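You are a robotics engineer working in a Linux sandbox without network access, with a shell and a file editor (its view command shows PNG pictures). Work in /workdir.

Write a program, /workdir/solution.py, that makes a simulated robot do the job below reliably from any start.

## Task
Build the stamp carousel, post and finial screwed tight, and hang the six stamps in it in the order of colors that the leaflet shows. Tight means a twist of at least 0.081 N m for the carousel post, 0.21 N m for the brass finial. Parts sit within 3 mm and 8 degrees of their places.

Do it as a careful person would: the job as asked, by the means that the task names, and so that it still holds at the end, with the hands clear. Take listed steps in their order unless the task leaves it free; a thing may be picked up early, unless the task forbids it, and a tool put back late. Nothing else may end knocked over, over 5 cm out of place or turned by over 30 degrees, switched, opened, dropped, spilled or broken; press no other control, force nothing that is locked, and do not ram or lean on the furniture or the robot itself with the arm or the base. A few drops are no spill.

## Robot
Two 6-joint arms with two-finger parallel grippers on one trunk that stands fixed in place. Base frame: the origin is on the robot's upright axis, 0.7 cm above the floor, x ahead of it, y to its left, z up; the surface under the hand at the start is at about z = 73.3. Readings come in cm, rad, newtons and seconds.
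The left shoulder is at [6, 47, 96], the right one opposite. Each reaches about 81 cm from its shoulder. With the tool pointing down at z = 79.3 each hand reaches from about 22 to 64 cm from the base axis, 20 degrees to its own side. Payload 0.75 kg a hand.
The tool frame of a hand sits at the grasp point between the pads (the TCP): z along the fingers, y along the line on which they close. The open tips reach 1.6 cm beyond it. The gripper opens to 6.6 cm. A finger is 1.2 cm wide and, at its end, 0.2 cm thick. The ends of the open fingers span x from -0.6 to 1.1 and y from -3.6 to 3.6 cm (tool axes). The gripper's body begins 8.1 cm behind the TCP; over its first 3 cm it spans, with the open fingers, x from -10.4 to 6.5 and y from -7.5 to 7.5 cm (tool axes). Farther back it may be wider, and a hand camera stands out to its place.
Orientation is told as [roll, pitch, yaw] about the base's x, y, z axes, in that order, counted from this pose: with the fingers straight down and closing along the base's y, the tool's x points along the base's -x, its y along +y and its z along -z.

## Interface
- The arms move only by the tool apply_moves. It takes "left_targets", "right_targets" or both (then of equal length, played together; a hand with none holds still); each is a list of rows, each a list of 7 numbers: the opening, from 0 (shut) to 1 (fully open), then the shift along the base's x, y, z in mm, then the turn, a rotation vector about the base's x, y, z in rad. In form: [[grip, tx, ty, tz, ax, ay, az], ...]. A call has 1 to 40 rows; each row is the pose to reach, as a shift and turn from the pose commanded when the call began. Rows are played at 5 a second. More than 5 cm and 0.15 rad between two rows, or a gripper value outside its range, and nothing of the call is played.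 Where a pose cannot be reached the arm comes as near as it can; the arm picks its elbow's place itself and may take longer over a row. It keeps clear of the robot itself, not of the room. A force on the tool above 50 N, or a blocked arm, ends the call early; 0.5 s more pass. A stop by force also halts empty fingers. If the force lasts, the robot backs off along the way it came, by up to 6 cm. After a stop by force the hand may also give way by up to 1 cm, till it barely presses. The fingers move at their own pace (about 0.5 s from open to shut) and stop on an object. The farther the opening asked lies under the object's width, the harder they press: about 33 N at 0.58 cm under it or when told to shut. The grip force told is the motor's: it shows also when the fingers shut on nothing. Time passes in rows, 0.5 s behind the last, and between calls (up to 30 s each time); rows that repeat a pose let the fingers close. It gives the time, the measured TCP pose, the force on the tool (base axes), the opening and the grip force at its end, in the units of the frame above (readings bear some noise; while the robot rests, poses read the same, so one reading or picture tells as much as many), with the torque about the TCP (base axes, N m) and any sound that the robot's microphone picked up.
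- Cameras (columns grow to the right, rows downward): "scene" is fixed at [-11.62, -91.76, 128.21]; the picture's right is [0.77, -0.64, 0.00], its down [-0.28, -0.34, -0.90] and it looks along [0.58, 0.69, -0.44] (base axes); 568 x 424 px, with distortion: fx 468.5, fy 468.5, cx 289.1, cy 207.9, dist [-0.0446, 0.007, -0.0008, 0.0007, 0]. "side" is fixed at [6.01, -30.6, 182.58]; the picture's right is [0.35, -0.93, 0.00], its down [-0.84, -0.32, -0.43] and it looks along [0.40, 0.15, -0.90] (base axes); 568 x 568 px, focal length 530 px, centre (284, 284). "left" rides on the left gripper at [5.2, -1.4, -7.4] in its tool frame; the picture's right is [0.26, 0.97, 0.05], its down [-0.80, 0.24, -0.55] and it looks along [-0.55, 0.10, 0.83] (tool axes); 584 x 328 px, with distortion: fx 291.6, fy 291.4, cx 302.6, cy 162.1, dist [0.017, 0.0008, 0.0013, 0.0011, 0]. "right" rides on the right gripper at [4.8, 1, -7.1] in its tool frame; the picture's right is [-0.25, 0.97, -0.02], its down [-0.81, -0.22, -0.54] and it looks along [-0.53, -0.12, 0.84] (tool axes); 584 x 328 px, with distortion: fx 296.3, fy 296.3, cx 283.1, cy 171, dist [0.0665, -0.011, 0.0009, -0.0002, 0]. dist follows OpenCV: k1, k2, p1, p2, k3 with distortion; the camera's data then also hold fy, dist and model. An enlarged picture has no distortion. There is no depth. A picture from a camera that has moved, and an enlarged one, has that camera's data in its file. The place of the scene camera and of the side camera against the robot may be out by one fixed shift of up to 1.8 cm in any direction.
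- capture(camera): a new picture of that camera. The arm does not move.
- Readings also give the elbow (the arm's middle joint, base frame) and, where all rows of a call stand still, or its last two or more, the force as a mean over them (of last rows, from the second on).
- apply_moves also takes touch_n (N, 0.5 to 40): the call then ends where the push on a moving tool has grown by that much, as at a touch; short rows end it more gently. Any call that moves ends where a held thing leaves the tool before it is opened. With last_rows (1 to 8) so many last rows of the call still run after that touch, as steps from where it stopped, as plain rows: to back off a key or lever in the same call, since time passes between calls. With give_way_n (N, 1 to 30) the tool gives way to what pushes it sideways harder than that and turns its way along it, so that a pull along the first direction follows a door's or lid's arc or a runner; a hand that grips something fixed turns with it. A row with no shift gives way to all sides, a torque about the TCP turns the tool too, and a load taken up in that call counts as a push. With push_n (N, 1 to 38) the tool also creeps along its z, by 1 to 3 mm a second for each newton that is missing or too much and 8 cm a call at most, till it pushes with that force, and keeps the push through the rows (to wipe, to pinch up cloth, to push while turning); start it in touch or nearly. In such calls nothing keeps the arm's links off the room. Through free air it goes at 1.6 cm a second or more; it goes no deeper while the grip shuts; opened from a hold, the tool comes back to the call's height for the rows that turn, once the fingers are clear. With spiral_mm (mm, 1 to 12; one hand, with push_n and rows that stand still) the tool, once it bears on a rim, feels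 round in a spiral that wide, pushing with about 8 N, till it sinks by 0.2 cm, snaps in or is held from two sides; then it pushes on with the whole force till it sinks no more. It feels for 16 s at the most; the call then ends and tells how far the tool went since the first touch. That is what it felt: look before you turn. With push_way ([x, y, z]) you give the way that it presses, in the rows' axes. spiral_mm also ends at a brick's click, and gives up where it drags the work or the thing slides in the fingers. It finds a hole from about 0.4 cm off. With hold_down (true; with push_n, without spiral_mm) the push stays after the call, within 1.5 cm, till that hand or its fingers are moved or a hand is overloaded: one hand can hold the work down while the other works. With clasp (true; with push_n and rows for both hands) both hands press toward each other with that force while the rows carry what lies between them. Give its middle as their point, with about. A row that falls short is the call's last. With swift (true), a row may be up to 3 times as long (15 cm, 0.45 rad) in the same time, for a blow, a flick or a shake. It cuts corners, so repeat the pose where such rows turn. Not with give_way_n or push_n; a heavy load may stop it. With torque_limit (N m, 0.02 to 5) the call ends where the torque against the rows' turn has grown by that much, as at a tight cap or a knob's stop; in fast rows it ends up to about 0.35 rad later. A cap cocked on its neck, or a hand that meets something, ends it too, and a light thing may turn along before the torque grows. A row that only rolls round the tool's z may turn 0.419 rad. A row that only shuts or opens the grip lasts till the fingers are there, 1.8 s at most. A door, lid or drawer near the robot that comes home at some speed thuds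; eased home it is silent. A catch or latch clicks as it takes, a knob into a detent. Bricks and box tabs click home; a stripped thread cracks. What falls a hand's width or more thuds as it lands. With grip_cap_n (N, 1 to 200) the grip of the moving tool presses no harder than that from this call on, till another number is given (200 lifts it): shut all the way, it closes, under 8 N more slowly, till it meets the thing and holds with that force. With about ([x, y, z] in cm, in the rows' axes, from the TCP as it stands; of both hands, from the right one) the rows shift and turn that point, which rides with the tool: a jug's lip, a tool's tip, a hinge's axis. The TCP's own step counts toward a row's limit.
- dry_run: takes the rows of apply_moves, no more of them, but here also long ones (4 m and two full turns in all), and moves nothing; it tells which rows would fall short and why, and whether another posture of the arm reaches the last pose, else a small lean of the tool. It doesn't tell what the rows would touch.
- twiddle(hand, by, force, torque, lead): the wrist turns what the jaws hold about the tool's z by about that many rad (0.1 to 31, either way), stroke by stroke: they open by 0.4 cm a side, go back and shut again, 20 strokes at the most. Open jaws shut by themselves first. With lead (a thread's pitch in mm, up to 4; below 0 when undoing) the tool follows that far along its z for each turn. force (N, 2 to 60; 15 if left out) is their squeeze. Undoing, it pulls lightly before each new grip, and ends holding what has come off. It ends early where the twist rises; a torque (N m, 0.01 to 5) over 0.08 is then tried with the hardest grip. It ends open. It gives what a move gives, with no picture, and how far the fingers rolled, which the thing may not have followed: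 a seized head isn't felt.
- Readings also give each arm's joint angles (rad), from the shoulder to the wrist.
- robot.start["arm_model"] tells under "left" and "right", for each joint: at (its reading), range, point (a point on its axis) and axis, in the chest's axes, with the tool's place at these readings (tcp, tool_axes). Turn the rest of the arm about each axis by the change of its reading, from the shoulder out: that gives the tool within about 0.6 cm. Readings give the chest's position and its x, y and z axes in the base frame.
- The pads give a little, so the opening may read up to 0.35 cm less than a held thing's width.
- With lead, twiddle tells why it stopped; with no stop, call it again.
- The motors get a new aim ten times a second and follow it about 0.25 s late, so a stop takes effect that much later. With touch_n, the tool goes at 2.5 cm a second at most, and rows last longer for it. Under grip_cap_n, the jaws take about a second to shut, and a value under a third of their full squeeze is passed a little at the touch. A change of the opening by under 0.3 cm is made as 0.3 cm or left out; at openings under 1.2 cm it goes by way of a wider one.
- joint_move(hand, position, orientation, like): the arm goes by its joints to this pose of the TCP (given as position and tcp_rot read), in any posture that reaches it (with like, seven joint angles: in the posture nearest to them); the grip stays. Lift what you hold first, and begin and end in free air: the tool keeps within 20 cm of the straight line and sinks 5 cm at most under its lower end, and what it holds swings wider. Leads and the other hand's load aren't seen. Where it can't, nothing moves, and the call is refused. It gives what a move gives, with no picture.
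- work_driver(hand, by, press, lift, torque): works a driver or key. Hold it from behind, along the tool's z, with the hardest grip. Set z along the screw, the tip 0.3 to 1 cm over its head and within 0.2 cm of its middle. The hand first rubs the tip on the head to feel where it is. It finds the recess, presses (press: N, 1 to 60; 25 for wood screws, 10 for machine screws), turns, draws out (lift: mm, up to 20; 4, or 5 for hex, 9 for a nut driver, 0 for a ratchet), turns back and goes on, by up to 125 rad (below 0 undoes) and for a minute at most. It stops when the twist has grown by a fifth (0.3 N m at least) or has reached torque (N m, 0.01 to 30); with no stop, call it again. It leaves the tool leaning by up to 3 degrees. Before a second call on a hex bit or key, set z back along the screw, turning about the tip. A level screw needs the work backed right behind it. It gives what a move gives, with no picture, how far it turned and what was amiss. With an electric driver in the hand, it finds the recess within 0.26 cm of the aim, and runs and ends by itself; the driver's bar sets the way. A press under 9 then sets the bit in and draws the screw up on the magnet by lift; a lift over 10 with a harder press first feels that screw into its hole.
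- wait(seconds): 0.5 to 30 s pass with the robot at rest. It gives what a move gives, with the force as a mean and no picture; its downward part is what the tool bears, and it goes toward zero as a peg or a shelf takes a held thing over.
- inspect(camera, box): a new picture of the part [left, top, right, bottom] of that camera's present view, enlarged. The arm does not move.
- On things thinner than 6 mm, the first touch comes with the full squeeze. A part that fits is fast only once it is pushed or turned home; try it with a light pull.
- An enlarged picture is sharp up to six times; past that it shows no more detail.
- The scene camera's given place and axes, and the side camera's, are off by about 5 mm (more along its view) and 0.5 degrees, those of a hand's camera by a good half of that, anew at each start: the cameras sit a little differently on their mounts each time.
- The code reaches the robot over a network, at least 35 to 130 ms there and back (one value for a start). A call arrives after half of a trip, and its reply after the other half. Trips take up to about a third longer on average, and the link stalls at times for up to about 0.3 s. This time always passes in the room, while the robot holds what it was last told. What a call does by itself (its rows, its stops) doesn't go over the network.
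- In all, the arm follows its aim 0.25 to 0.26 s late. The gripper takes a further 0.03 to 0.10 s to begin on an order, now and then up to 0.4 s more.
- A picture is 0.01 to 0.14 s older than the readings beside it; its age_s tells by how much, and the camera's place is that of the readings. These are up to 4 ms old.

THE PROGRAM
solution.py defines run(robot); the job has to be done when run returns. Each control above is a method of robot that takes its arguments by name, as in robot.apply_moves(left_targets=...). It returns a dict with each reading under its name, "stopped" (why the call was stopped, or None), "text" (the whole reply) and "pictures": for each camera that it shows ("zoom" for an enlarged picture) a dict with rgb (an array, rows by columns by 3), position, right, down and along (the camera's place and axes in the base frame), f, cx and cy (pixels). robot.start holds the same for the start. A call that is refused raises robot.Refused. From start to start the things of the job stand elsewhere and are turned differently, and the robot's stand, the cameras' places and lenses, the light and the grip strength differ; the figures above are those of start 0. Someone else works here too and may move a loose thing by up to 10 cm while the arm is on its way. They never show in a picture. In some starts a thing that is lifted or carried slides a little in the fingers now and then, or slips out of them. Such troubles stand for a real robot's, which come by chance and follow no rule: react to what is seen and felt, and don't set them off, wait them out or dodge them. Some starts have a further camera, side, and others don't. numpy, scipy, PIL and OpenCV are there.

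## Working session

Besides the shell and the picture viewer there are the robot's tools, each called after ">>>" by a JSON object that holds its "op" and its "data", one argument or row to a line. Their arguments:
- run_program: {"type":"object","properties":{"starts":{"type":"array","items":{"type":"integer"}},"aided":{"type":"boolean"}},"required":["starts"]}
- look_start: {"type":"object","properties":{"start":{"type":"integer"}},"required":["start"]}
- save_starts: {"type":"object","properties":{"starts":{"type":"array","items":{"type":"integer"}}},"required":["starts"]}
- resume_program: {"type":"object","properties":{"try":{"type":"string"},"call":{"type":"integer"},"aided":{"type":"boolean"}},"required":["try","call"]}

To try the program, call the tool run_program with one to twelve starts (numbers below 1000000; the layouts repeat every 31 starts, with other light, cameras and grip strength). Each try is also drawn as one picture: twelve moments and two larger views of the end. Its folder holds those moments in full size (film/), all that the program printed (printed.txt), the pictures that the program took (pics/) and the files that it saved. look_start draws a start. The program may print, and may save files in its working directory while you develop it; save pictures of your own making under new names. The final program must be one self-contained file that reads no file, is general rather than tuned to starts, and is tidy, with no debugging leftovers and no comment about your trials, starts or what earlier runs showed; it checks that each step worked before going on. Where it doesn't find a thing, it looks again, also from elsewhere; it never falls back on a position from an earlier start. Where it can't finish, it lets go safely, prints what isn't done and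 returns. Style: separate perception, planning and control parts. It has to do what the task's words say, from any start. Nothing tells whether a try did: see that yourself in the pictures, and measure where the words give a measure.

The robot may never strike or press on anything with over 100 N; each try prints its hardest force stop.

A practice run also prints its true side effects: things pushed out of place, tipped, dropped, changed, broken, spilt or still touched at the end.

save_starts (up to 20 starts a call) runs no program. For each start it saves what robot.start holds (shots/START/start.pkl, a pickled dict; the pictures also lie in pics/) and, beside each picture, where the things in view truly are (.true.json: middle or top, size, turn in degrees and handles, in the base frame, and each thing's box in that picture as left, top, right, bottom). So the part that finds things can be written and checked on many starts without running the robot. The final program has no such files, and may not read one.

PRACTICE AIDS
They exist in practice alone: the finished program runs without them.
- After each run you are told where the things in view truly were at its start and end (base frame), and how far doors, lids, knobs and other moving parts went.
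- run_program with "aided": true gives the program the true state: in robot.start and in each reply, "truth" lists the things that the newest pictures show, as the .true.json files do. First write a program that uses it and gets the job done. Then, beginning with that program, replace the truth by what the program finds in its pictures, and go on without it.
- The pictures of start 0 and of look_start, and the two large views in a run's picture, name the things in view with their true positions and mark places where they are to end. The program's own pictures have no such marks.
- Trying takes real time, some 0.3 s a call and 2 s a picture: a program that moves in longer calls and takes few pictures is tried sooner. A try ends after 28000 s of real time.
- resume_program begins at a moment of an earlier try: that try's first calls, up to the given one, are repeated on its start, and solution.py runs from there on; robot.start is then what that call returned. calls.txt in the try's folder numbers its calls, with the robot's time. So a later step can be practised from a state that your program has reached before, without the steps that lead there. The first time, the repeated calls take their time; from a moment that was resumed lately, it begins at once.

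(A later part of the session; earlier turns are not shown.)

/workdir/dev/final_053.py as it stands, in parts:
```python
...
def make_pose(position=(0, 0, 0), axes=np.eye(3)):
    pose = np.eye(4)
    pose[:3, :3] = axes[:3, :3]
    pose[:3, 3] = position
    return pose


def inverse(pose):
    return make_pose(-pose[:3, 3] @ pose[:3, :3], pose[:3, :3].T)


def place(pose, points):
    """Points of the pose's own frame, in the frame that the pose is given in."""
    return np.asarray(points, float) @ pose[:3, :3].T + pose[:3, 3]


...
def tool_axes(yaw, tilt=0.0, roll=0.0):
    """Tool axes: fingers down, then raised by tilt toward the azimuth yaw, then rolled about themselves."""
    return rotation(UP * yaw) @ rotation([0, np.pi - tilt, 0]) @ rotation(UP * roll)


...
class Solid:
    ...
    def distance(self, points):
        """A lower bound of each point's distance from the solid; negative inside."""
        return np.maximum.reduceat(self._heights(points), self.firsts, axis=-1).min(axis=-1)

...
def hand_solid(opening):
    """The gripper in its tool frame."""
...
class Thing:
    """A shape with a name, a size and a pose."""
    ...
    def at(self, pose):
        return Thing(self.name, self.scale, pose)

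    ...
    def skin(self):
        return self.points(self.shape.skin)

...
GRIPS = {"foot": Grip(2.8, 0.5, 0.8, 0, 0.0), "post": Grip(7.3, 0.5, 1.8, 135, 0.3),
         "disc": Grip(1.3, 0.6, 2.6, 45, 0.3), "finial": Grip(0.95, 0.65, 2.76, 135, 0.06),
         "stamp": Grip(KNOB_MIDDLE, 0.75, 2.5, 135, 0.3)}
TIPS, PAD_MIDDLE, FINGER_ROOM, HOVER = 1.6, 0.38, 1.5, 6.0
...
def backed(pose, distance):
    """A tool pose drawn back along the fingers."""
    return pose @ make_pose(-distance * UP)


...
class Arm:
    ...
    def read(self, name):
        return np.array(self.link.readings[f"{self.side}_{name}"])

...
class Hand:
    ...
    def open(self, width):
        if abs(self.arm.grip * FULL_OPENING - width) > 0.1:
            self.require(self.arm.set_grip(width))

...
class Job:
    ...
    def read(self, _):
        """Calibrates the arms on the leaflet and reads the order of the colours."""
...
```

```bash
cd /workdir; sed -n 1678,2125p solution.py; sed -n 997,1045p solution.py
```

```text
# ======================================================================================

class Link:
    """The line to the robot; keeps the newest readings."""

    def __init__(self, robot):
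        self.robot = robot
        self.readings = robot.start

    def call(self, name, **arguments):
        try:
            reply = getattr(self.robot, name)(**arguments)
        except self.robot.Refused as refusal:
            raise Trouble(f"{name} was refused: {refusal}") from refusal
        if "clock" in reply:
            self.readings = reply
        return reply


class Arm:
    """Moves one arm in true coordinates, allowing for the sag and the friction of its joints.

    `aim` is what the motors were last told; `lead` is how far each joint's aim is into its band of friction.
    """

    SAG = np.array([0, 18.5, 9, 45, 20, 0]) / 1000          # rad for each unit of gravity's torque
    BAND = np.array([2.8, 6.5, 3, 2, 3, 3.2]) / 1000        # rad by which a moving joint trails
    LOADED_BAND = np.array([0, 9.5, 6, 9, 6, 0]) / 1000     # more of that for each unit of torque
    SOFTNESS = np.array([6, 7.1, 4, 18, 9, 50]) / 1000      # rad by which a joint gives way to 1 N m
    MAX_ROWS = 40

    def __init__(self, link, side):
        start = link.readings
        self.link, self.side = link, side
        self.kinematics = Kinematics(start["arm_model"][side], np.round(start["chest position"], 1))
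        self.errors = ArmErrors(self.kinematics)
        at = np.array(start["arm_model"][side]["at"])[Kinematics.JOINTS]
        self.mount = inverse(self.kinematics.forward(at)) @ stated_pose(start["pictures"][side])
        self.grip = 1.0
        self.lead = np.zeros(6)
        self.aim = self.posture + self._give(self.posture)[0]
        self.free_moves = 0
        self.tried = []

    def read(self, name):
        return np.array(self.link.readings[f"{self.side}_{name}"])

    @property
    def motors(self):
        return self.read("joint angles")[Kinematics.JOINTS]

    @property
    def opening(self):
        return float(self.read("gripper_width"))

    @property
    def pose_as_read(self):
        axes = Rotation.from_euler("xyz", self.read("tcp_rot")).as_matrix() @ tool_axes(0.0)
        return make_pose(self.read("position"), axes)

    @property
    def pose(self):
        true, read = self.kinematics.forward(np.array([self.motors + self.errors.joints, self.motors]))
        return true @ inverse(read) @ self.pose_as_read

    @property
    def posture(self):
        return self.kinematics.solve(self.pose)

    @property
    def target(self):
        """The posture that the arm would now have if it touched nothing."""
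        posture = self.aim + self.errors.joints - self.lead
        return posture - self._give(posture)[0]

    def _give(self, posture):
        """Each joint's sag and its band of friction in a posture."""
        postures = posture + 1e-5 * np.eye(7, 6)
        (elbow, wrist), tool = self.kinematics.elbow_and_wrist(postures), self.kinematics.forward(postures)
        energy = (0.3 * elbow[:, 2] + 0.7 * wrist[:, 2]) / 30 + 0.15 * tool[:, 2, 2] - 0.015 * tool[:, 2, 0]
        torque = (energy[:6] - energy[6]) / 1e-5
        return self.SAG * torque, self.BAND + self.LOADED_BAND * abs(torque)

    def _strain(self):
        """How far each joint's aim is ahead of the middle of its band, going by the motors' torques."""
        jacobian = self.kinematics.jacobian(self.posture, -UP * self.kinematics.hand)
        torques = np.r_[self.read("ft_force") / 100, self.read("moment")] @ jacobian
        return 0.3 * self._give(self.posture)[1] * np.eye(6)[1] - self.SOFTNESS * torques

    def pause(self):
        self.link.call("wait", seconds=0.5)

    def look(self):
        """A picture, taken once the arm has come to rest."""
        self.pause()
        return self._view(self.link.call("capture", camera=self.side)["pictures"][self.side])

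    def _view(self, picture):
        return View(picture, self.errors, self.motors, self.mount, self.opening)

    def _send(self, aims, **options):
        """Plays joint aims as rows. Returns why the robot ended them early, or None."""
        for first in range(0, len(aims), self.MAX_ROWS):
            chunk = aims[first:first + self.MAX_ROWS]
            start = self.kinematics.forward(self.aim)
            rows = [[self.grip, *(goal - start)[:3, 3] * 10, *rotation_vector(goal @ inverse(start))]
                    for goal in self.kinematics.forward(chunk)]
            reply = self.link.call("apply_moves", **{f"{self.side}_targets": np.array(rows).tolist()}, **options)
            reason = reply["stopped"] or next((key for key in reply if "out of reach" in key), None)
            if reason:
                sag, band = self._give(self.posture)
                self.aim = self.posture - self.errors.joints + sag + self._strain()
                self.lead, self.free_moves = np.clip(self._strain(), -band, band), 0
                return reason
            for aim in chunk:
                band = self._give(aim)[1]
                self.aim, self.lead = aim, np.clip(self.lead + aim - self.aim, -band, band)
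        return None

    def play(self, postures, **options):
        """Runs through postures, a row for each. Returns why the robot ended early, or None."""
        before, lead, aims = self.target, self.lead, [self.aim]
        for posture in postures:
            sag, band = self._give(posture)
            lead = lead + np.clip(abs(posture - before) / 0.002, 0, 1) * (band * np.sign(posture - before) - lead)
            aim, before = posture + sag + lead - self.errors.joints, posture
            a, b = self.kinematics.forward([aims[-1], aim])
            count = int(max(norm((b - a)[:3, 3]) / 4.7, norm(rotation_vector(inverse(a) @ b)) / 0.14)) + 1
            aims += list(np.linspace(aims[-1], aim, count + 1)[1:])
        return self._send(aims[1:], **options)

    def sweep(self, postures, pace=1.0, touching=False, **options):
        """Runs through a dense chain of postures, easing in and out. Returns why it ended early, or None."""
        chain = np.vstack([self.target, postures])
        poses = self.kinematics.forward(chain)
        turns = norm(rotation_vector(poses[1:, :3, :3] @ np.swapaxes(poses[:-1, :3, :3], 1, 2)))
        steps = np.max([norm(np.diff(poses[:, :3, 3], axis=0)) / 3.0, turns / 0.115,
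                        abs(np.diff(chain, axis=0)).max(axis=1) / 0.18], axis=0) / pace
        way = np.r_[0, np.cumsum(steps + 1e-9)]
        count = int(np.ceil(way[-1])) + 2
        speeds = np.minimum(1, np.minimum(np.arange(count) + 1, np.arange(count, 0, -1)) / 3)
        stations = way[-1] * np.cumsum(speeds) / speeds.sum()
        reason = self.play(np.column_stack([np.interp(stations, way, joint) for joint in chain.T]), **options)
        if not reason and not touching:
            self.free_moves += 1
            self.aim = self.aim + (self.posture - self.target) / min(self.free_moves, 8)
        return reason

    def glide(self, goal, pace=0.5, **options):
        """Moves the tool straight to a pose. Returns why it ended early, or None."""
        poses = between(self.kinematics.forward(self.target), goal, np.linspace(0, 1, 13)[1:])
        return self.sweep(self.kinematics.solve(poses), pace, **options)

    def settle(self, goal, point=np.zeros(3), level=0.11, height=0.25, angle=0.017):
        """Corrects, with as few joints as will do, until a point of the tool frame is this near to its goal."""
        limits = np.array([level, level, height, angle, angle, 2 * angle])
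        for _ in range(8):
            pose, posture = self.pose, self.posture
            error = np.r_[place(goal, point) - place(pose, point), rotation_vector(goal @ inverse(pose))] / limits
            if max(norm(error[:2]), abs(error[2]), norm(error[3:5]), abs(error[5])) < 1:
                return True
            for joints in ([0, 0, 0, 1, 1, 1], [1, 0, 1, 1, 1, 1], [1] * 6):
                jacobian = self.kinematics.jacobian(posture, point) / limits[:, None] * joints
                step = np.linalg.solve(jacobian.T @ jacobian + 100 * np.eye(6), jacobian.T @ error)
                if norm(error - jacobian @ step) < 0.85:
                    break
            slack = self._give(posture)[1] * np.sign(step) - self.lead
            step = 0.85 * step + 0.85 * slack * np.clip(abs(step) / 0.004, 0, 1)
            if self._send(np.linspace(self.aim, self.aim + step, 4 + int(abs(step).sum() / 0.1))[1:]):
                break
        return False

    def roll(self, angle, step=0.4, **options):
        """Turns the tool about its own axis alone. Returns why it ended early, or None."""
        goal = self.aim + np.eye(6)[5] * angle * self.kinematics.mirror
        return self._send(np.linspace(self.aim, goal, 2 + int(abs(angle) / step))[1:], **options)

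    def bear(self, force):
        """Leans straight down on what the tool touches, with about this many newtons; 0 eases off."""
        band = self._give(self.posture)[1]
        wanted = -force * self.SOFTNESS * self.kinematics.jacobian(self.posture, np.zeros(3))[2] / 100
        wanted[1] += np.sign(force) * band[1]
        self.lead[1:3] = np.clip(self._strain(), -band, band)[1:3]
        return self._send(np.linspace(self.aim, self.aim + (wanted - self._strain()) * [0, 1, 1, 0, 0, 0], 5)[1:])

    def twist(self, count=1):
        """The mean of some readings of the torque against a clockwise roll."""
        moments = [self.read("moment")]
        for _ in range(count - 1):
            self.pause()
            moments.append(self.read("moment"))
        return -np.mean(moments, axis=0) @ self.pose_as_read[:3, 2]

    def set_grip(self, opening, **options):
        """Asks for an opening in cm; the arm stands still."""
        self.grip = float(np.clip(opening / FULL_OPENING, 0, 1))
        return self._send([self.aim] * 3, **options)


# ======================================================================================
# Control: taking, carrying and putting down
# ======================================================================================

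class Hand:
    """One arm at work in the scene. `load` is what it holds, posed in the tool's frame."""

    def __init__(self, arm):
        self.arm = arm
        self.scene = self.partner = self.load = self.view = None

    @property
    def held(self):
        return self.load.at(self.arm.pose @ self.load.pose)

    @property
    def empty(self):
        return self.arm.opening < 0.4

    def require(self, reason):
        """Raises if the robot ended a move early."""
        if reason:
            raise Trouble(f"the {self.arm.side} arm stopped: {reason}")

    def planner(self):
        other = self.partner.arm
        obstacles = np.vstack([self.scene.obstacles(), hand_points(other.kinematics, other.posture)])
        return Planner(self.arm.kinematics, obstacles, self.scene.table + BOARD_THICKNESS, self.arm.opening, self.load)

    def go(self, posture):
        """Takes a free way to a posture."""
        way = self.planner().route(self.arm.posture, posture)
        if way is None or self.arm.kinematics.slack(posture) < -0.1:
            raise Trouble(f"the {self.arm.side} arm has no free way")
        self.require(self.arm.sweep(way, 0.7 if self.load else 1.0))

    def travel(self, tool):
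        """Takes a free way to a tool pose, once the other arm has made room."""
        self.partner.rest()
        self.go(self.arm.kinematics.solve(tool))

    def rest(self):
        if norm(self.arm.posture - rest_posture(self.arm)) > 0.1:
            self.go(rest_posture(self.arm))

    def move(self, tool, pace=0.5, touching=False, lag=1.2):
        """Goes straight to a tool pose; unless it may touch something, it has to get there but for a lag."""
        self.require(self.arm.glide(tool, pace, touching=touching))
        self.require(not touching and norm((tool - self.arm.pose)[:3, 3]) > lag and "something is in its way")

    def open(self, width):
        if abs(self.arm.grip * FULL_OPENING - width) > 0.1:
            self.require(self.arm.set_grip(width))

    def tool_for(self, pose):
        """The tool's pose that puts the load at a pose."""
        return pose @ inverse(self.load.pose)

    def carry(self, pose, pace=0.3, touching=False):
        self.move(self.tool_for(pose), pace, touching)

    def align(self, pose, height=0.0, level=0.06):
        """Brings the point of the load's axis at this height finely to where the pose has it."""
        self.arm.settle(self.tool_for(pose), self.load.level(height), level, 0.15)

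    def grips(self, thing):
        return -0.6 < self.arm.opening - GRIPS[thing.kind].width * thing.scale < 0.35

    def look(self, slip=0.15):
        """Takes a picture, and sees in it how the load now sits in the fingers."""
        view = self.view = self.arm.look()
        if self.load:
            if not self.grips(self.load):
                raise Trouble(f"{self.load} is not in the fingers")
            spread = np.array([slip, 0.08, slip, 0.015, GRIPS[self.load.kind].swing * slip, 0.25 * slip, 0])
            guess = self.load.at(view.tool @ self.load.pose)
            fit = refit(guess, [view], spread, self.scene.others(), view.tool, slipped(guess, view.tool))
            if not fit.convincing:
                raise Trouble(f"{self.load} is not seen in the fingers")
            self.load, view.carried = fit.thing.at(inverse(view.tool) @ fit.thing.pose), [fit.thing]
        return view

    def look_from(self, tools, worth):
        """Takes a picture from the free one of some tool poses whose view is worth most, and more than nothing."""
        self.partner.rest()
        planner = self.planner()
        tools = [tool for tool in tools if planner.allows(self.arm.kinematics.solve(tool), 1.5)]
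        worths = [worth(self.view.imagined(tool, self.arm.opening)) for tool in tools]
        if max(worths, default=0) <= 0:
            raise OutOfSight(f"the {self.arm.side} arm has no good place to look from")
        self.travel(tools[np.argmax(worths)])
        return self.look(0.3)

    def look_at(self, name, tool):
        """Takes a picture from a place near a tool pose where the fingers and the load hide little of a thing."""
        thing, others, steps = self.scene.things[name], self.scene.others(name), np.linspace(-12, 12, 9)

        def worth(view):
            share = share_in_sight(view, thing, others)
            return ((share > 0.06) + min(share, 0.55) - 0.015 * norm((view.tool - tool)[:3, 3])
                    - 0.02 * bool(self.load) * self.scene.peril(view.tool[:3, 3]))

        return self.look_from([shifted(tool, shift) for shift in box(steps, steps, (3, 6, 10, 14))], worth)

    def shut_on(self, thing, force=200):
        self.require(self.arm.set_grip(0.0, grip_cap_n=force))
        if not self.grips(thing):
            raise Trouble(f"the fingers missed {thing}")

    def seize(self, name):
        """Shuts the fingers on a thing that lies between them; from now on it is the load."""
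        self.shut_on(self.scene.things[name])
        thing = self.scene.take(name)
        self.load = thing.at(inverse(self.arm.pose) @ thing.pose)
        self.load.pose[1, 3] -= self.load.level(GRIPS[thing.kind].height)[1]

    def approach(self, hop):
        """Brings the open fingers round a thing, looking at it twice on the way. Returns the pictures."""
        planned, views = self.scene.things[hop.name].pose, []

        def tool_as_seen(level, height):
            views.append(self.look())
            thing = self.scene.measure(hop.name, views, freedom(level, height, 0.03 * (lean(planned) > 0.01), 0.05))
            if lean(thing.pose, planned[:3, 2]) > 0.3:
                raise Surprise(f"{thing} leans otherwise than it seemed to")
            return thing.pose @ hop.grasp

        self.arm.tried.append(planned @ hop.grasp)
        self.open(hop.opening)
        self.travel(backed(planned @ hop.grasp, HOVER))
        tool = tool_as_seen(0.5, 0.15)
        self.move(backed(tool, HOVER / 2))
        self.move(tool, 0.3)
        self.arm.settle(tool_as_seen(0.2, 0.2), TIPS * UP, 0.1, 0.12)
        return views

    def pick(self, hop):
        """Grips a thing and lifts it; it goes back if it is held fast or is then not seen in the fingers."""
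        self.approach(hop)
        self.seize(hop.name)
        down = self.arm.pose
        try:
            self.move(shifted(down, Transfer.LIFT[0]), 0.3, lag=0.8)
            self.look(0.3)
        except Trouble:
            if not self.empty:
                self.set_on_ground(down)
            raise
        self._trim_camera()

    def _trim_camera(self):
        """The fingers hold the load right between them; if the picture says otherwise, the camera's seat is out."""
        correction = np.array([0, -0.7, 0]) * np.clip(self.load.level(GRIPS[self.load.kind].height), -0.2, 0.2)
        self.arm.errors.values[6:9] += correction @ self.arm.mount[:3, :3]
        self.load.pose = shifted(self.load.pose, correction)

    def let_go(self):
        thing = self.scene.put(self.held)
        self.load = None
        self.open(opening_for(thing))

    def back_off(self):
        self.move(backed(self.arm.pose, HOVER / 2), 0.3, touching=True)
        self.move(backed(self.arm.pose, HOVER / 2))

    def set_on_ground(self, tool):
        """Lowers the load step by step until the ground bears it or the tool is just past a pose, and lets go."""
        start, goal = self.arm.pose, shifted(tool, -0.4 * UP)
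        for pose in between(start, goal, np.linspace(0, 1, 2 + int(norm((goal - start)[:3, 3]) / 0.7))[1:]):
            self.move(pose, 0.15, touching=True)
            if self.arm.pose[2, 3] > pose[2, 3] + 0.4:
                break
        self.require(self.arm.bear(0))
        self.let_go()

    def put_down(self, pose):
        self.travel(self.tool_for(shifted(pose, Transfer.LIFT[0])))
        with contextlib.suppress(Trouble):
            self.look(0.3)
            self.carry(shifted(pose, 1.4 * UP))
            self.align(shifted(pose, 0.9 * UP), level=0.3)
        self.set_on_ground(self.tool_for(pose))
        self.back_off()

    def slide_foot(self, hop, site):
        """Takes the heavy foot by its stud, right over the boss, and draws it along; eases it where it sticks."""
        self.approach(hop)
        foot = self.scene.things["foot"]
        self.move(shifted(self.arm.pose, -0.55 * UP), 0.1, touching=True)
        self.shut_on(foot)
        self.require(self.arm.bear(0))
        start, way, lift = self.arm.pose, (site - foot.level(0)) * [1, 1, 0], 0.05
        for length in np.linspace(0, norm(way) + 0.8, 2 + int(norm(way) / 1.5))[1:]:
            goal = shifted(start, length * unit(way) + lift * UP)
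            self.move(goal, 0.3, touching=True)
            lag = norm((goal - self.arm.pose)[:2, 3])
            lift += 0.3 * (lag > 2.2)
            if lag > 4.5:
                break
        self.move(make_pose(self.arm.pose[:3, 3], start), 0.15, touching=True)
        self.open(hop.opening)
        self.scene.put(foot.at(shifted(foot.pose, (self.arm.pose - start)[:3, 3] * [1, 1, 0])))
        self.back_off()
        self.scene.measure_carousel([self.look()], 0.6)

    def withdraw(self):
        """Gets clear of the work, and puts down what is still in the fingers unless that is fast."""
        self.arm.pause()
        if self.empty:
            self.load = None
        here = self.arm.pose
        if self.load and self.planner().clearance(self.arm.posture) < 1.5:
            self.move(shifted(here, 1.5 * UP), 0.2, touching=True)
            if self.arm.pose[2, 3] < here[2, 3] + 0.7:
                self.set_on_ground(here)
            else:
                self.move(shifted(here, 4 * UP), 0.3, touching=True)
        if self.load:
            self.put_down(Transfer(self.scene, [self.arm], self.held, inverse(self.load.pose)[None]).parking_pose())
        elif self.planner().clearance(self.arm.posture) < 1.5:
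            if self.arm.grip == 0:
                self.open(self.arm.opening + FINGER_ROOM)
            self.back_off()
        self.rest()


# ======================================================================================
# Control: joining the parts
# ======================================================================================

def search_pattern(*radii):
    """No shift, then rings of level shifts."""
    return [np.zeros(3)] + [radius * heading(angle) for ring, radius in enumerate(radii, 1)
                            for angle in np.arange(6 * ring) * np.pi / 3 / ring]


class Screwing:
    """Screws the post onto the foot, or the finial onto the post, stroke by stroke."""

    FIRST_ROLL, STROKE = -2.4, 4.7
    PRESS, HARD_PRESSES = 3.0, (7.0, 12.0, 18.0, 18.0)
    RISE = 0.06                             # N m: the twist that shows that a part is down
    RESERVE, LEAST_RESERVE = 0.075, 0.02    # N m: what is added to the twist asked for, to be sure

    def __init__(self, hand, name):
        self.hand, self.arm, self.scene = hand, hand.arm, hand.scene
        self.name, self.screw = name, SCREWS[name]
        self.drag, self.angle = [], 0.0

class Scene:
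    """What is known of the table and of the things that are not in a hand. `mounted` things make up the carousel."""

    def __init__(self, leaflet):
        self.things, self.mounted = {"leaflet": leaflet}, ["foot"]
        self.table, self.scale = leaflet.skin[:, 2].min(), None
        self.spots = self.room = None
        self.last_seen, self.first_views = {}, []

    @property
    def next_part(self):
        return next((name for name in PARTS if name not in self.mounted), None)

    def others(self, *names):
        return [thing for name, thing in self.things.items() if name not in names]

    def obstacles(self, *without):
        return np.vstack([thing.skin for thing in self.others(*without)])

    def peril(self, points):
        """By how much points are nearer to the table's edge than is safe for a thing that may fall."""
        borders = ConvexHull(self.spots[self.room > 4, :2]).equations
        return np.maximum(0, 9 + (points[..., :2] @ borders[:, :2].T + borders[:, 2]).max(axis=-1))

    def put(self, thing):
        """Notes a thing's pose. What is mounted moves as one, but a screwed part may run along its thread."""
        if thing.name in self.mounted and thing.name in self.things:
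            motion = thing.pose @ inverse(self.things[thing.name].pose)
            motion[2, 3] *= thing.name not in SCREWS
            for name in self.mounted:
                self.things[name] = self.things[name].at(motion @ self.things[name].pose)
        self.things[thing.name] = self.last_seen[thing.name] = thing
        return thing

    def take(self, name):
        """Takes a thing out of the scene."""
        self.mounted = [other for other in self.mounted if other != name]
        return self.things.pop(name)

    def mount(self, name):
        """Makes a thing a part of the carousel."""
        thing = straightened(self.things[name])
        if name in PARTS:
            foot = self.things["foot"]
            self.put(foot.at(shifted(foot.pose, (thing.middle - foot.middle) * [1, 1, 0])))
        self.things[name] = thing
        self.mounted.append(name)

    def measure(self, name, views, spread):
```

```bash
cd /workdir; grep -n -A32 "^def hand_solid" solution.py; grep -n -B2 -A4 "^HAND_CAMERA" solution.py; cat > solution.py <<'E'
import pickle, numpy as np
def run(robot):
    s = robot.start
    for k in ('clock','left_position','left_tcp_rot','left_joint angles','left_elbow','left_gripper_width','right_position','right_tcp_rot'):
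        print(k, s.get(k))
    r = robot.capture(camera='scene')
    for t in r.get('truth', []):
        if t['name'].split()[0] in ('red','black'):
            print(t['name'], t['centre'], t['yaw'], t['tilt'])
    robot.inspect(camera='scene', box=[60,130,330,332])
E
```

```text
238:def hand_solid(opening):
239-    """The gripper in its tool frame."""
240-    sections = [(1.62, -0.15, 0.9, 0.0, 0.2), (-3.1, -2.2, 2.05, 0.5, 2.6),
241-                (-4.5, -2.85, 2.95, 0.65, 2.85), (-7.2, -2.1, 2.1, 0.8, 2.85)]
242-    fingers = [np.vstack([box((x0, x1), side * (opening / 2 + np.array([y0, y1])), [z])
243-                          for z, x0, x1, y0, y1 in run])
244-               for side in (-1, 1) for run in (sections[:2], sections[1:])]
245-    wrist = np.vstack([box((-4.7, 4.7), (-2, 2), (-21, -12.5)), box((-2, 2), (-4.7, 4.7), (-21, -12.5))])
246-    return Solid(fingers + [box((-1.9, 1.9), (-7.6, 7.6), (-9.7, -7.2)), box((-4, 2.5), (-3, 3), (-13, -8.4)),
247-                            box((-10.8, -4), (-2.5, 2.5), (-13.8, -9.4)), wrist])
248-
249-
250-HAND_CAMERA = Solid([box((2, 6.7), (-2.6, 2.6), (-9.4, -6.8))])
251-
252-
253-def circle(count):
254-    angles = np.arange(count) * 2 * np.pi / count
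255-    return np.column_stack([np.cos(angles), np.sin(angles)])
256-
257-
258-def loft(outline, profile):
259-    """Rings of points: an outline, scaled and raised by each (factor, height) of the profile."""
260-    return np.array([[(factor * x, factor * y, z) for x, y in outline] for factor, z in profile])
261-
262-
263-def lathe(*profile):
264-    return loft(circle(72 if max(radius for radius, _ in profile) > 3 else 36), profile)
265-
266-
267-def slab(length, width, low, high):
268-    return loft(np.array([(1, 1), (-1, 1), (-1, -1), (1, -1)]) * [length / 2, width / 2], [(1, low), (1, high)])
269-
270-
248-
249-
250:HAND_CAMERA = Solid([box((2, 6.7), (-2.6, 2.6), (-9.4, -6.8))])
251-
252-
253-def circle(count):
254-    angles = np.arange(count) * 2 * np.pi / count
```

>>> {"op": "resume_program", "data": {
  "try": "057_start122",
  "call": 1114,
  "aided": true
}}

```text
start 122: the program ran to its end; ended at 1522 s after 2 calls; force stops 0; side effects: sc black is still touched; picture: runs/058_start122/film.png
truly, at the start (base frame, cm): carousel foot middle [40.2, -6.2, 75.5], turned 174.0 degrees; stamp holder disc middle [45.7, -31.8, 75.2], turned -127.0 degrees; white office stamp middle [32.9, 30.0, 77.8], turned -52.0 degrees; yellow office stamp middle [27.8, 20.4, 77.8], turned -147.0 degrees; green office stamp middle [29.2, 6.4, 77.2], turned -72.0 degrees; blue office stamp middle [26.8, 30.7, 77.8], turned -68.0 degrees; red office stamp middle [40.0, 10.0, 77.8], turned 6.0 degrees; black office stamp middle [19.5, 18.6, 77.2], turned -145.0 degrees; carousel post middle [37.3, -38.4, 80.5], turned -105.0 degrees; brass finial middle [32.1, -54.3, 75.5], turned 109.0 degrees; stamp board middle [36.5, 20.9, 74.3], turned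 -88.0 degrees; carousel leaflet middle [63.5, -7.2, 87.3], turned -86.0 degrees; carousel board middle [42.3, -47.0, 74.7], turned -87.0 degrees
truly, at the end (base frame, cm): carousel foot middle [27.3, -8.3, 75.5], turned 145.0 degrees; stamp holder disc middle [27.3, -8.3, 86.7], turned -105.0 degrees; white office stamp middle [26.1, -12.9, 85.3], turned -14.0 degrees; yellow office stamp middle [30.7, -11.7, 85.3], turned -136.0 degrees; green office stamp middle [31.9, -7.0, 85.3], turned -75.0 degrees; blue office stamp middle [26.8, 30.7, 77.8], turned -68.0 degrees; red office stamp middle [40.0, 9.9, 77.8], turned 6.0 degrees; black office stamp middle [42.4, -5.4, 82.2], turned -43.0 degrees; carousel post middle [27.3, -8.3, 82.2], turned -54.0 degrees; brass finial middle [27.3, -8.3, 88.3], turned 81.0 degrees; carousel leaflet middle [63.5, -7.2, 87.3], turned -86.0 degrees; stamp board middle [36.5, 20.9, 74.3], turned -88.0 degrees; carousel board middle [42.2, -47.0, 74.7], turned -87.0 degrees
clock 1521.9
left_position [42.09, -4.64, 85.26]
left_tcp_rot [-0.114, -1.103, -1.464]
left_joint angles [0.747, 0.81, 0.0, 1.41, 1.573, 0.731, -1.986]
left_elbow [24.99, 29.42, 112.41]
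left_gripper_width 2.15
right_position [31.81, -49.84, 104.02]
right_tcp_rot [-0.049, -0.108, -0.096]
red office stamp [40.0, 9.9, 77.8] 6.0 0
black office stamp [42.4, -5.4, 82.2] -43.0 3
```

>>> {"op": "resume_program", "data": {
  "try": "057_start122",
  "call": 1122,
  "aided": true
}}

```text
start 122: the program ran to its end; ended at 1535 s after 2 calls; force stops 0; side effects: the hand isn't clear of sc red; picture: runs/059_start122/film.png
truly, at the start (base frame, cm): carousel foot middle [40.2, -6.2, 75.5], turned 174.0 degrees; stamp holder disc middle [45.7, -31.8, 75.2], turned -127.0 degrees; white office stamp middle [32.9, 30.0, 77.8], turned -52.0 degrees; yellow office stamp middle [27.8, 20.4, 77.8], turned -147.0 degrees; green office stamp middle [29.2, 6.4, 77.2], turned -72.0 degrees; blue office stamp middle [26.8, 30.7, 77.8], turned -68.0 degrees; red office stamp middle [40.0, 10.0, 77.8], turned 6.0 degrees; black office stamp middle [19.5, 18.6, 77.2], turned -145.0 degrees; carousel post middle [37.3, -38.4, 80.5], turned -105.0 degrees; brass finial middle [32.1, -54.3, 75.5], turned 109.0 degrees; stamp board middle [36.5, 20.9, 74.3], turned -88.0 degrees; carousel leaflet middle [63.5, -7.2, 87.3], turned -86.0 degrees; carousel board middle [42.3, -47.0, 74.7], turned -87.0 degrees
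truly, at the end (base frame, cm): carousel foot middle [27.3, -8.3, 75.5], turned 145.0 degrees; stamp holder disc middle [27.3, -8.3, 86.7], turned -105.0 degrees; white office stamp middle [26.1, -12.9, 85.3], turned -14.0 degrees; yellow office stamp middle [30.7, -11.7, 85.3], turned -136.0 degrees; green office stamp middle [31.9, -7.0, 85.3], turned -75.0 degrees; blue office stamp middle [26.8, 30.7, 77.8], turned -68.0 degrees; red office stamp middle [40.0, 9.9, 77.8], turned 6.0 degrees; black office stamp middle [42.5, -5.7, 77.2], turned -43.0 degrees; brass finial middle [27.3, -8.3, 88.3], turned 81.0 degrees; carousel leaflet middle [63.5, -7.2, 87.3], turned -86.0 degrees; stamp board middle [36.5, 20.9, 74.3], turned -88.0 degrees; carousel board middle [42.2, -47.0, 74.7], turned -87.0 degrees
clock 1534.3
left_position [42.11, -2.08, 81.44]
left_tcp_rot [-0.105, -1.105, -1.485]
left_joint angles [0.705, 0.855, 0.0, 1.482, 1.663, 0.778, -2.159]
left_elbow [26.19, 29.79, 111.19]
left_gripper_width 3.74
right_position [31.8, -49.84, 104.02]
right_tcp_rot [-0.049, -0.106, -0.096]
red office stamp [40.0, 9.9, 77.8] 6.0 0
black office stamp [42.5, -5.7, 77.2] -43.0 0
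```

>>> {"op": "resume_program", "data": {
  "try": "057_start122",
  "call": 1124,
  "aided": true
}}

```text
start 122: the program ran to its end; ended at 1538 s after 2 calls; force stops 0; side effects: none; picture: runs/060_start122/film.png
truly, at the start (base frame, cm): carousel foot middle [40.2, -6.2, 75.5], turned 174.0 degrees; stamp holder disc middle [45.7, -31.8, 75.2], turned -127.0 degrees; white office stamp middle [32.9, 30.0, 77.8], turned -52.0 degrees; yellow office stamp middle [27.8, 20.4, 77.8], turned -147.0 degrees; green office stamp middle [29.2, 6.4, 77.2], turned -72.0 degrees; blue office stamp middle [26.8, 30.7, 77.8], turned -68.0 degrees; red office stamp middle [40.0, 10.0, 77.8], turned 6.0 degrees; black office stamp middle [19.5, 18.6, 77.2], turned -145.0 degrees; carousel post middle [37.3, -38.4, 80.5], turned -105.0 degrees; brass finial middle [32.1, -54.3, 75.5], turned 109.0 degrees; stamp board middle [36.5, 20.9, 74.3], turned -88.0 degrees; carousel leaflet middle [63.5, -7.2, 87.3], turned -86.0 degrees; carousel board middle [42.3, -47.0, 74.7], turned -87.0 degrees
truly, at the end (base frame, cm): carousel foot middle [27.3, -8.3, 75.5], turned 145.0 degrees; stamp holder disc middle [27.3, -8.3, 86.7], turned -105.0 degrees; white office stamp middle [26.1, -12.9, 85.3], turned -14.0 degrees; yellow office stamp middle [30.7, -11.7, 85.3], turned -136.0 degrees; green office stamp middle [31.9, -7.0, 85.3], turned -75.0 degrees; blue office stamp middle [26.8, 30.7, 77.8], turned -68.0 degrees; red office stamp middle [40.0, 5.1, 75.1], turned 0.0 degrees; black office stamp middle [42.5, -5.7, 77.2], turned -43.0 degrees; brass finial middle [27.3, -8.3, 88.3], turned 81.0 degrees; carousel leaflet middle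 [63.5, -7.2, 87.3], turned -86.0 degrees; stamp board middle [36.5, 20.9, 74.3], turned -88.0 degrees; carousel board middle [42.2, -47.0, 74.7], turned -87.0 degrees
clock 1537.3
left_position [42.07, 0.63, 82.51]
left_tcp_rot [-0.105, -1.107, -1.485]
left_joint angles [0.661, 0.789, 0.0, 1.58, 1.663, 0.813, -2.201]
left_elbow [26.09, 31.3, 112.91]
left_gripper_width 3.74
right_position [31.8, -49.85, 104.02]
right_tcp_rot [-0.049, -0.106, -0.099]
red office stamp [40.0, 5.1, 75.1] 0.0 87
black office stamp [42.5, -5.7, 77.2] -43.0 0
```

>>> {"op": "resume_program", "data": {
  "try": "057_start122",
  "call": 1125,
  "aided": true
}}

```text
start 122: the program ran to its end; ended at 1543 s after 2 calls; force stops 0; side effects: none; picture: runs/061_start122/film.png
truly, at the start (base frame, cm): carousel foot middle [40.2, -6.2, 75.5], turned 174.0 degrees; stamp holder disc middle [45.7, -31.8, 75.2], turned -127.0 degrees; white office stamp middle [32.9, 30.0, 77.8], turned -52.0 degrees; yellow office stamp middle [27.8, 20.4, 77.8], turned -147.0 degrees; green office stamp middle [29.2, 6.4, 77.2], turned -72.0 degrees; blue office stamp middle [26.8, 30.7, 77.8], turned -68.0 degrees; red office stamp middle [40.0, 10.0, 77.8], turned 6.0 degrees; black office stamp middle [19.5, 18.6, 77.2], turned -145.0 degrees; carousel post middle [37.3, -38.4, 80.5], turned -105.0 degrees; brass finial middle [32.1, -54.3, 75.5], turned 109.0 degrees; stamp board middle [36.5, 20.9, 74.3], turned -88.0 degrees; carousel leaflet middle [63.5, -7.2, 87.3], turned -86.0 degrees; carousel board middle [42.3, -47.0, 74.7], turned -87.0 degrees
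truly, at the end (base frame, cm): carousel foot middle [27.3, -8.3, 75.5], turned 145.0 degrees; stamp holder disc middle [27.3, -8.3, 86.7], turned -105.0 degrees; white office stamp middle [26.1, -12.9, 85.3], turned -14.0 degrees; yellow office stamp middle [30.7, -11.7, 85.3], turned -136.0 degrees; green office stamp middle [31.9, -7.0, 85.3], turned -75.0 degrees; blue office stamp middle [26.8, 30.7, 77.8], turned -68.0 degrees; red office stamp middle [40.0, 5.1, 75.1], turned 0.0 degrees; black office stamp middle [42.5, -5.7, 77.2], turned -43.0 degrees; carousel post middle [27.3, -8.3, 82.2], turned -54.0 degrees; brass finial middle [27.3, -8.3, 88.3], turned 81.0 degrees; carousel board middle [42.2, -47.0, 74.7], turned -87.0 degrees; stamp board middle [36.5, 20.9, 74.3], turned -88.0 degrees
clock 1542.6
left_position [31.92, 49.34, 104.2]
left_tcp_rot [0.005, -0.103, 0.14]
left_joint angles [-0.08, -0.391, 0.0, 2.026, -0.01, 1.405, 0.059]
left_elbow [0.09, 46.49, 125.99]
left_gripper_width 3.74
right_position [31.79, -49.87, 104.02]
right_tcp_rot [-0.049, -0.106, -0.099]
red office stamp [40.0, 5.1, 75.1] 0.0 87
black office stamp [42.5, -5.7, 77.2] -43.0 0
```

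```bash
cd /workdir; cp solution.py dev/probe122.py; cp dev/final_053.py solution.py; ls runs/05[89]_start122/pics runs/06*_start122/pics
```

```text
runs/058_start122/pics:
1175_left.json
1175_left.png
1176_scene.json
1176_scene.png
1177_zoom.json
1177_zoom.png

runs/059_start122/pics:
1186_scene.json
1186_scene.png
1187_zoom.json
1187_zoom.png

runs/060_start122/pics:
1189_scene.json
1189_scene.png
1190_zoom.json
1190_zoom.png

runs/061_start122/pics:
1190_scene.json
1190_scene.png
1191_zoom.json
1191_zoom.png
```

```bash
cd /workdir/dev; cat > t122.py <<'E'
import pickle,numpy as np,glob,json,cv2
exec(open('final_053.py').read())
np.set_printoptions(precision=2,suppress=True)
print('HOVER',HOVER,'grips',GRIPS)
red=Thing('red',0.92,np.eye(4))
red=red.at(make_pose(np.array([40,9.9,77.8])-red.middle))
print('red top',red.skin[:,2].max())
for p,r in (([42.11,-2.08,81.44],[-0.105,-1.105,-1.485]),([42.07,0.63,82.51],[-0.105,-1.107,-1.485])):
    T=make_pose(np.array(p),Rotation.from_euler('xyz',r).as_matrix()@tool_axes(0.0))
    for b in (-3,-1.5,0,1.5):
        q=place(inverse(backed(T,b)),red.skin);d=hand_solid(3.7).distance(q);print(p,b,d.min().round(2),q[d.argmin()])
ims=[cv2.imread(f) for f in ('../runs/058_start122/pics/1177_zoom.png','../runs/059_start122/pics/1187_zoom.png','../runs/060_start122/pics/1190_zoom.png')]
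print(ims[0].shape);cv2.imwrite('../view/knock.png',np.hstack(ims))
E
python3 t122.py
```

```text
HOVER 6.0 grips {'foot': Grip(height=2.8, depth=0.5, width=0.8, most_tilt=0, swing=0.0), 'post': Grip(height=7.3, depth=0.5, width=1.8, most_tilt=135, swing=0.3), 'disc': Grip(height=1.3, depth=0.6, width=2.6, most_tilt=45, swing=0.3), 'finial': Grip(height=0.95, depth=0.65, width=2.76, most_tilt=135, swing=0.06), 'stamp': Grip(height=5.4, depth=0.75, width=2.5, most_tilt=135, swing=0.3)}
red top 80.882
[42.11, -2.08, 81.44] -3 1.09 [  5.79  -1.85 -13.05]
[42.11, -2.08, 81.44] -1.5 1.09 [  5.79  -1.85 -11.55]
[42.11, -2.08, 81.44] 0 1.78 [  6.16  -2.5  -10.72]
[42.11, -2.08, 81.44] 1.5 2.95 [ 7.01 -1.97 -9.55]
[42.07, 0.63, 82.51] -3 1.58 [  6.28  -2.51 -11.07]
[42.07, 0.63, 82.51] -1.5 2.84 [ 6.73 -1.86 -9.66]
[42.07, 0.63, 82.51] 0 3.02 [ 5.52 -1.74 -7.16]
[42.07, 0.63, 82.51] 1.5 2.67 [ 5.55 -2.35 -5.13]
(421, 568, 3)
```

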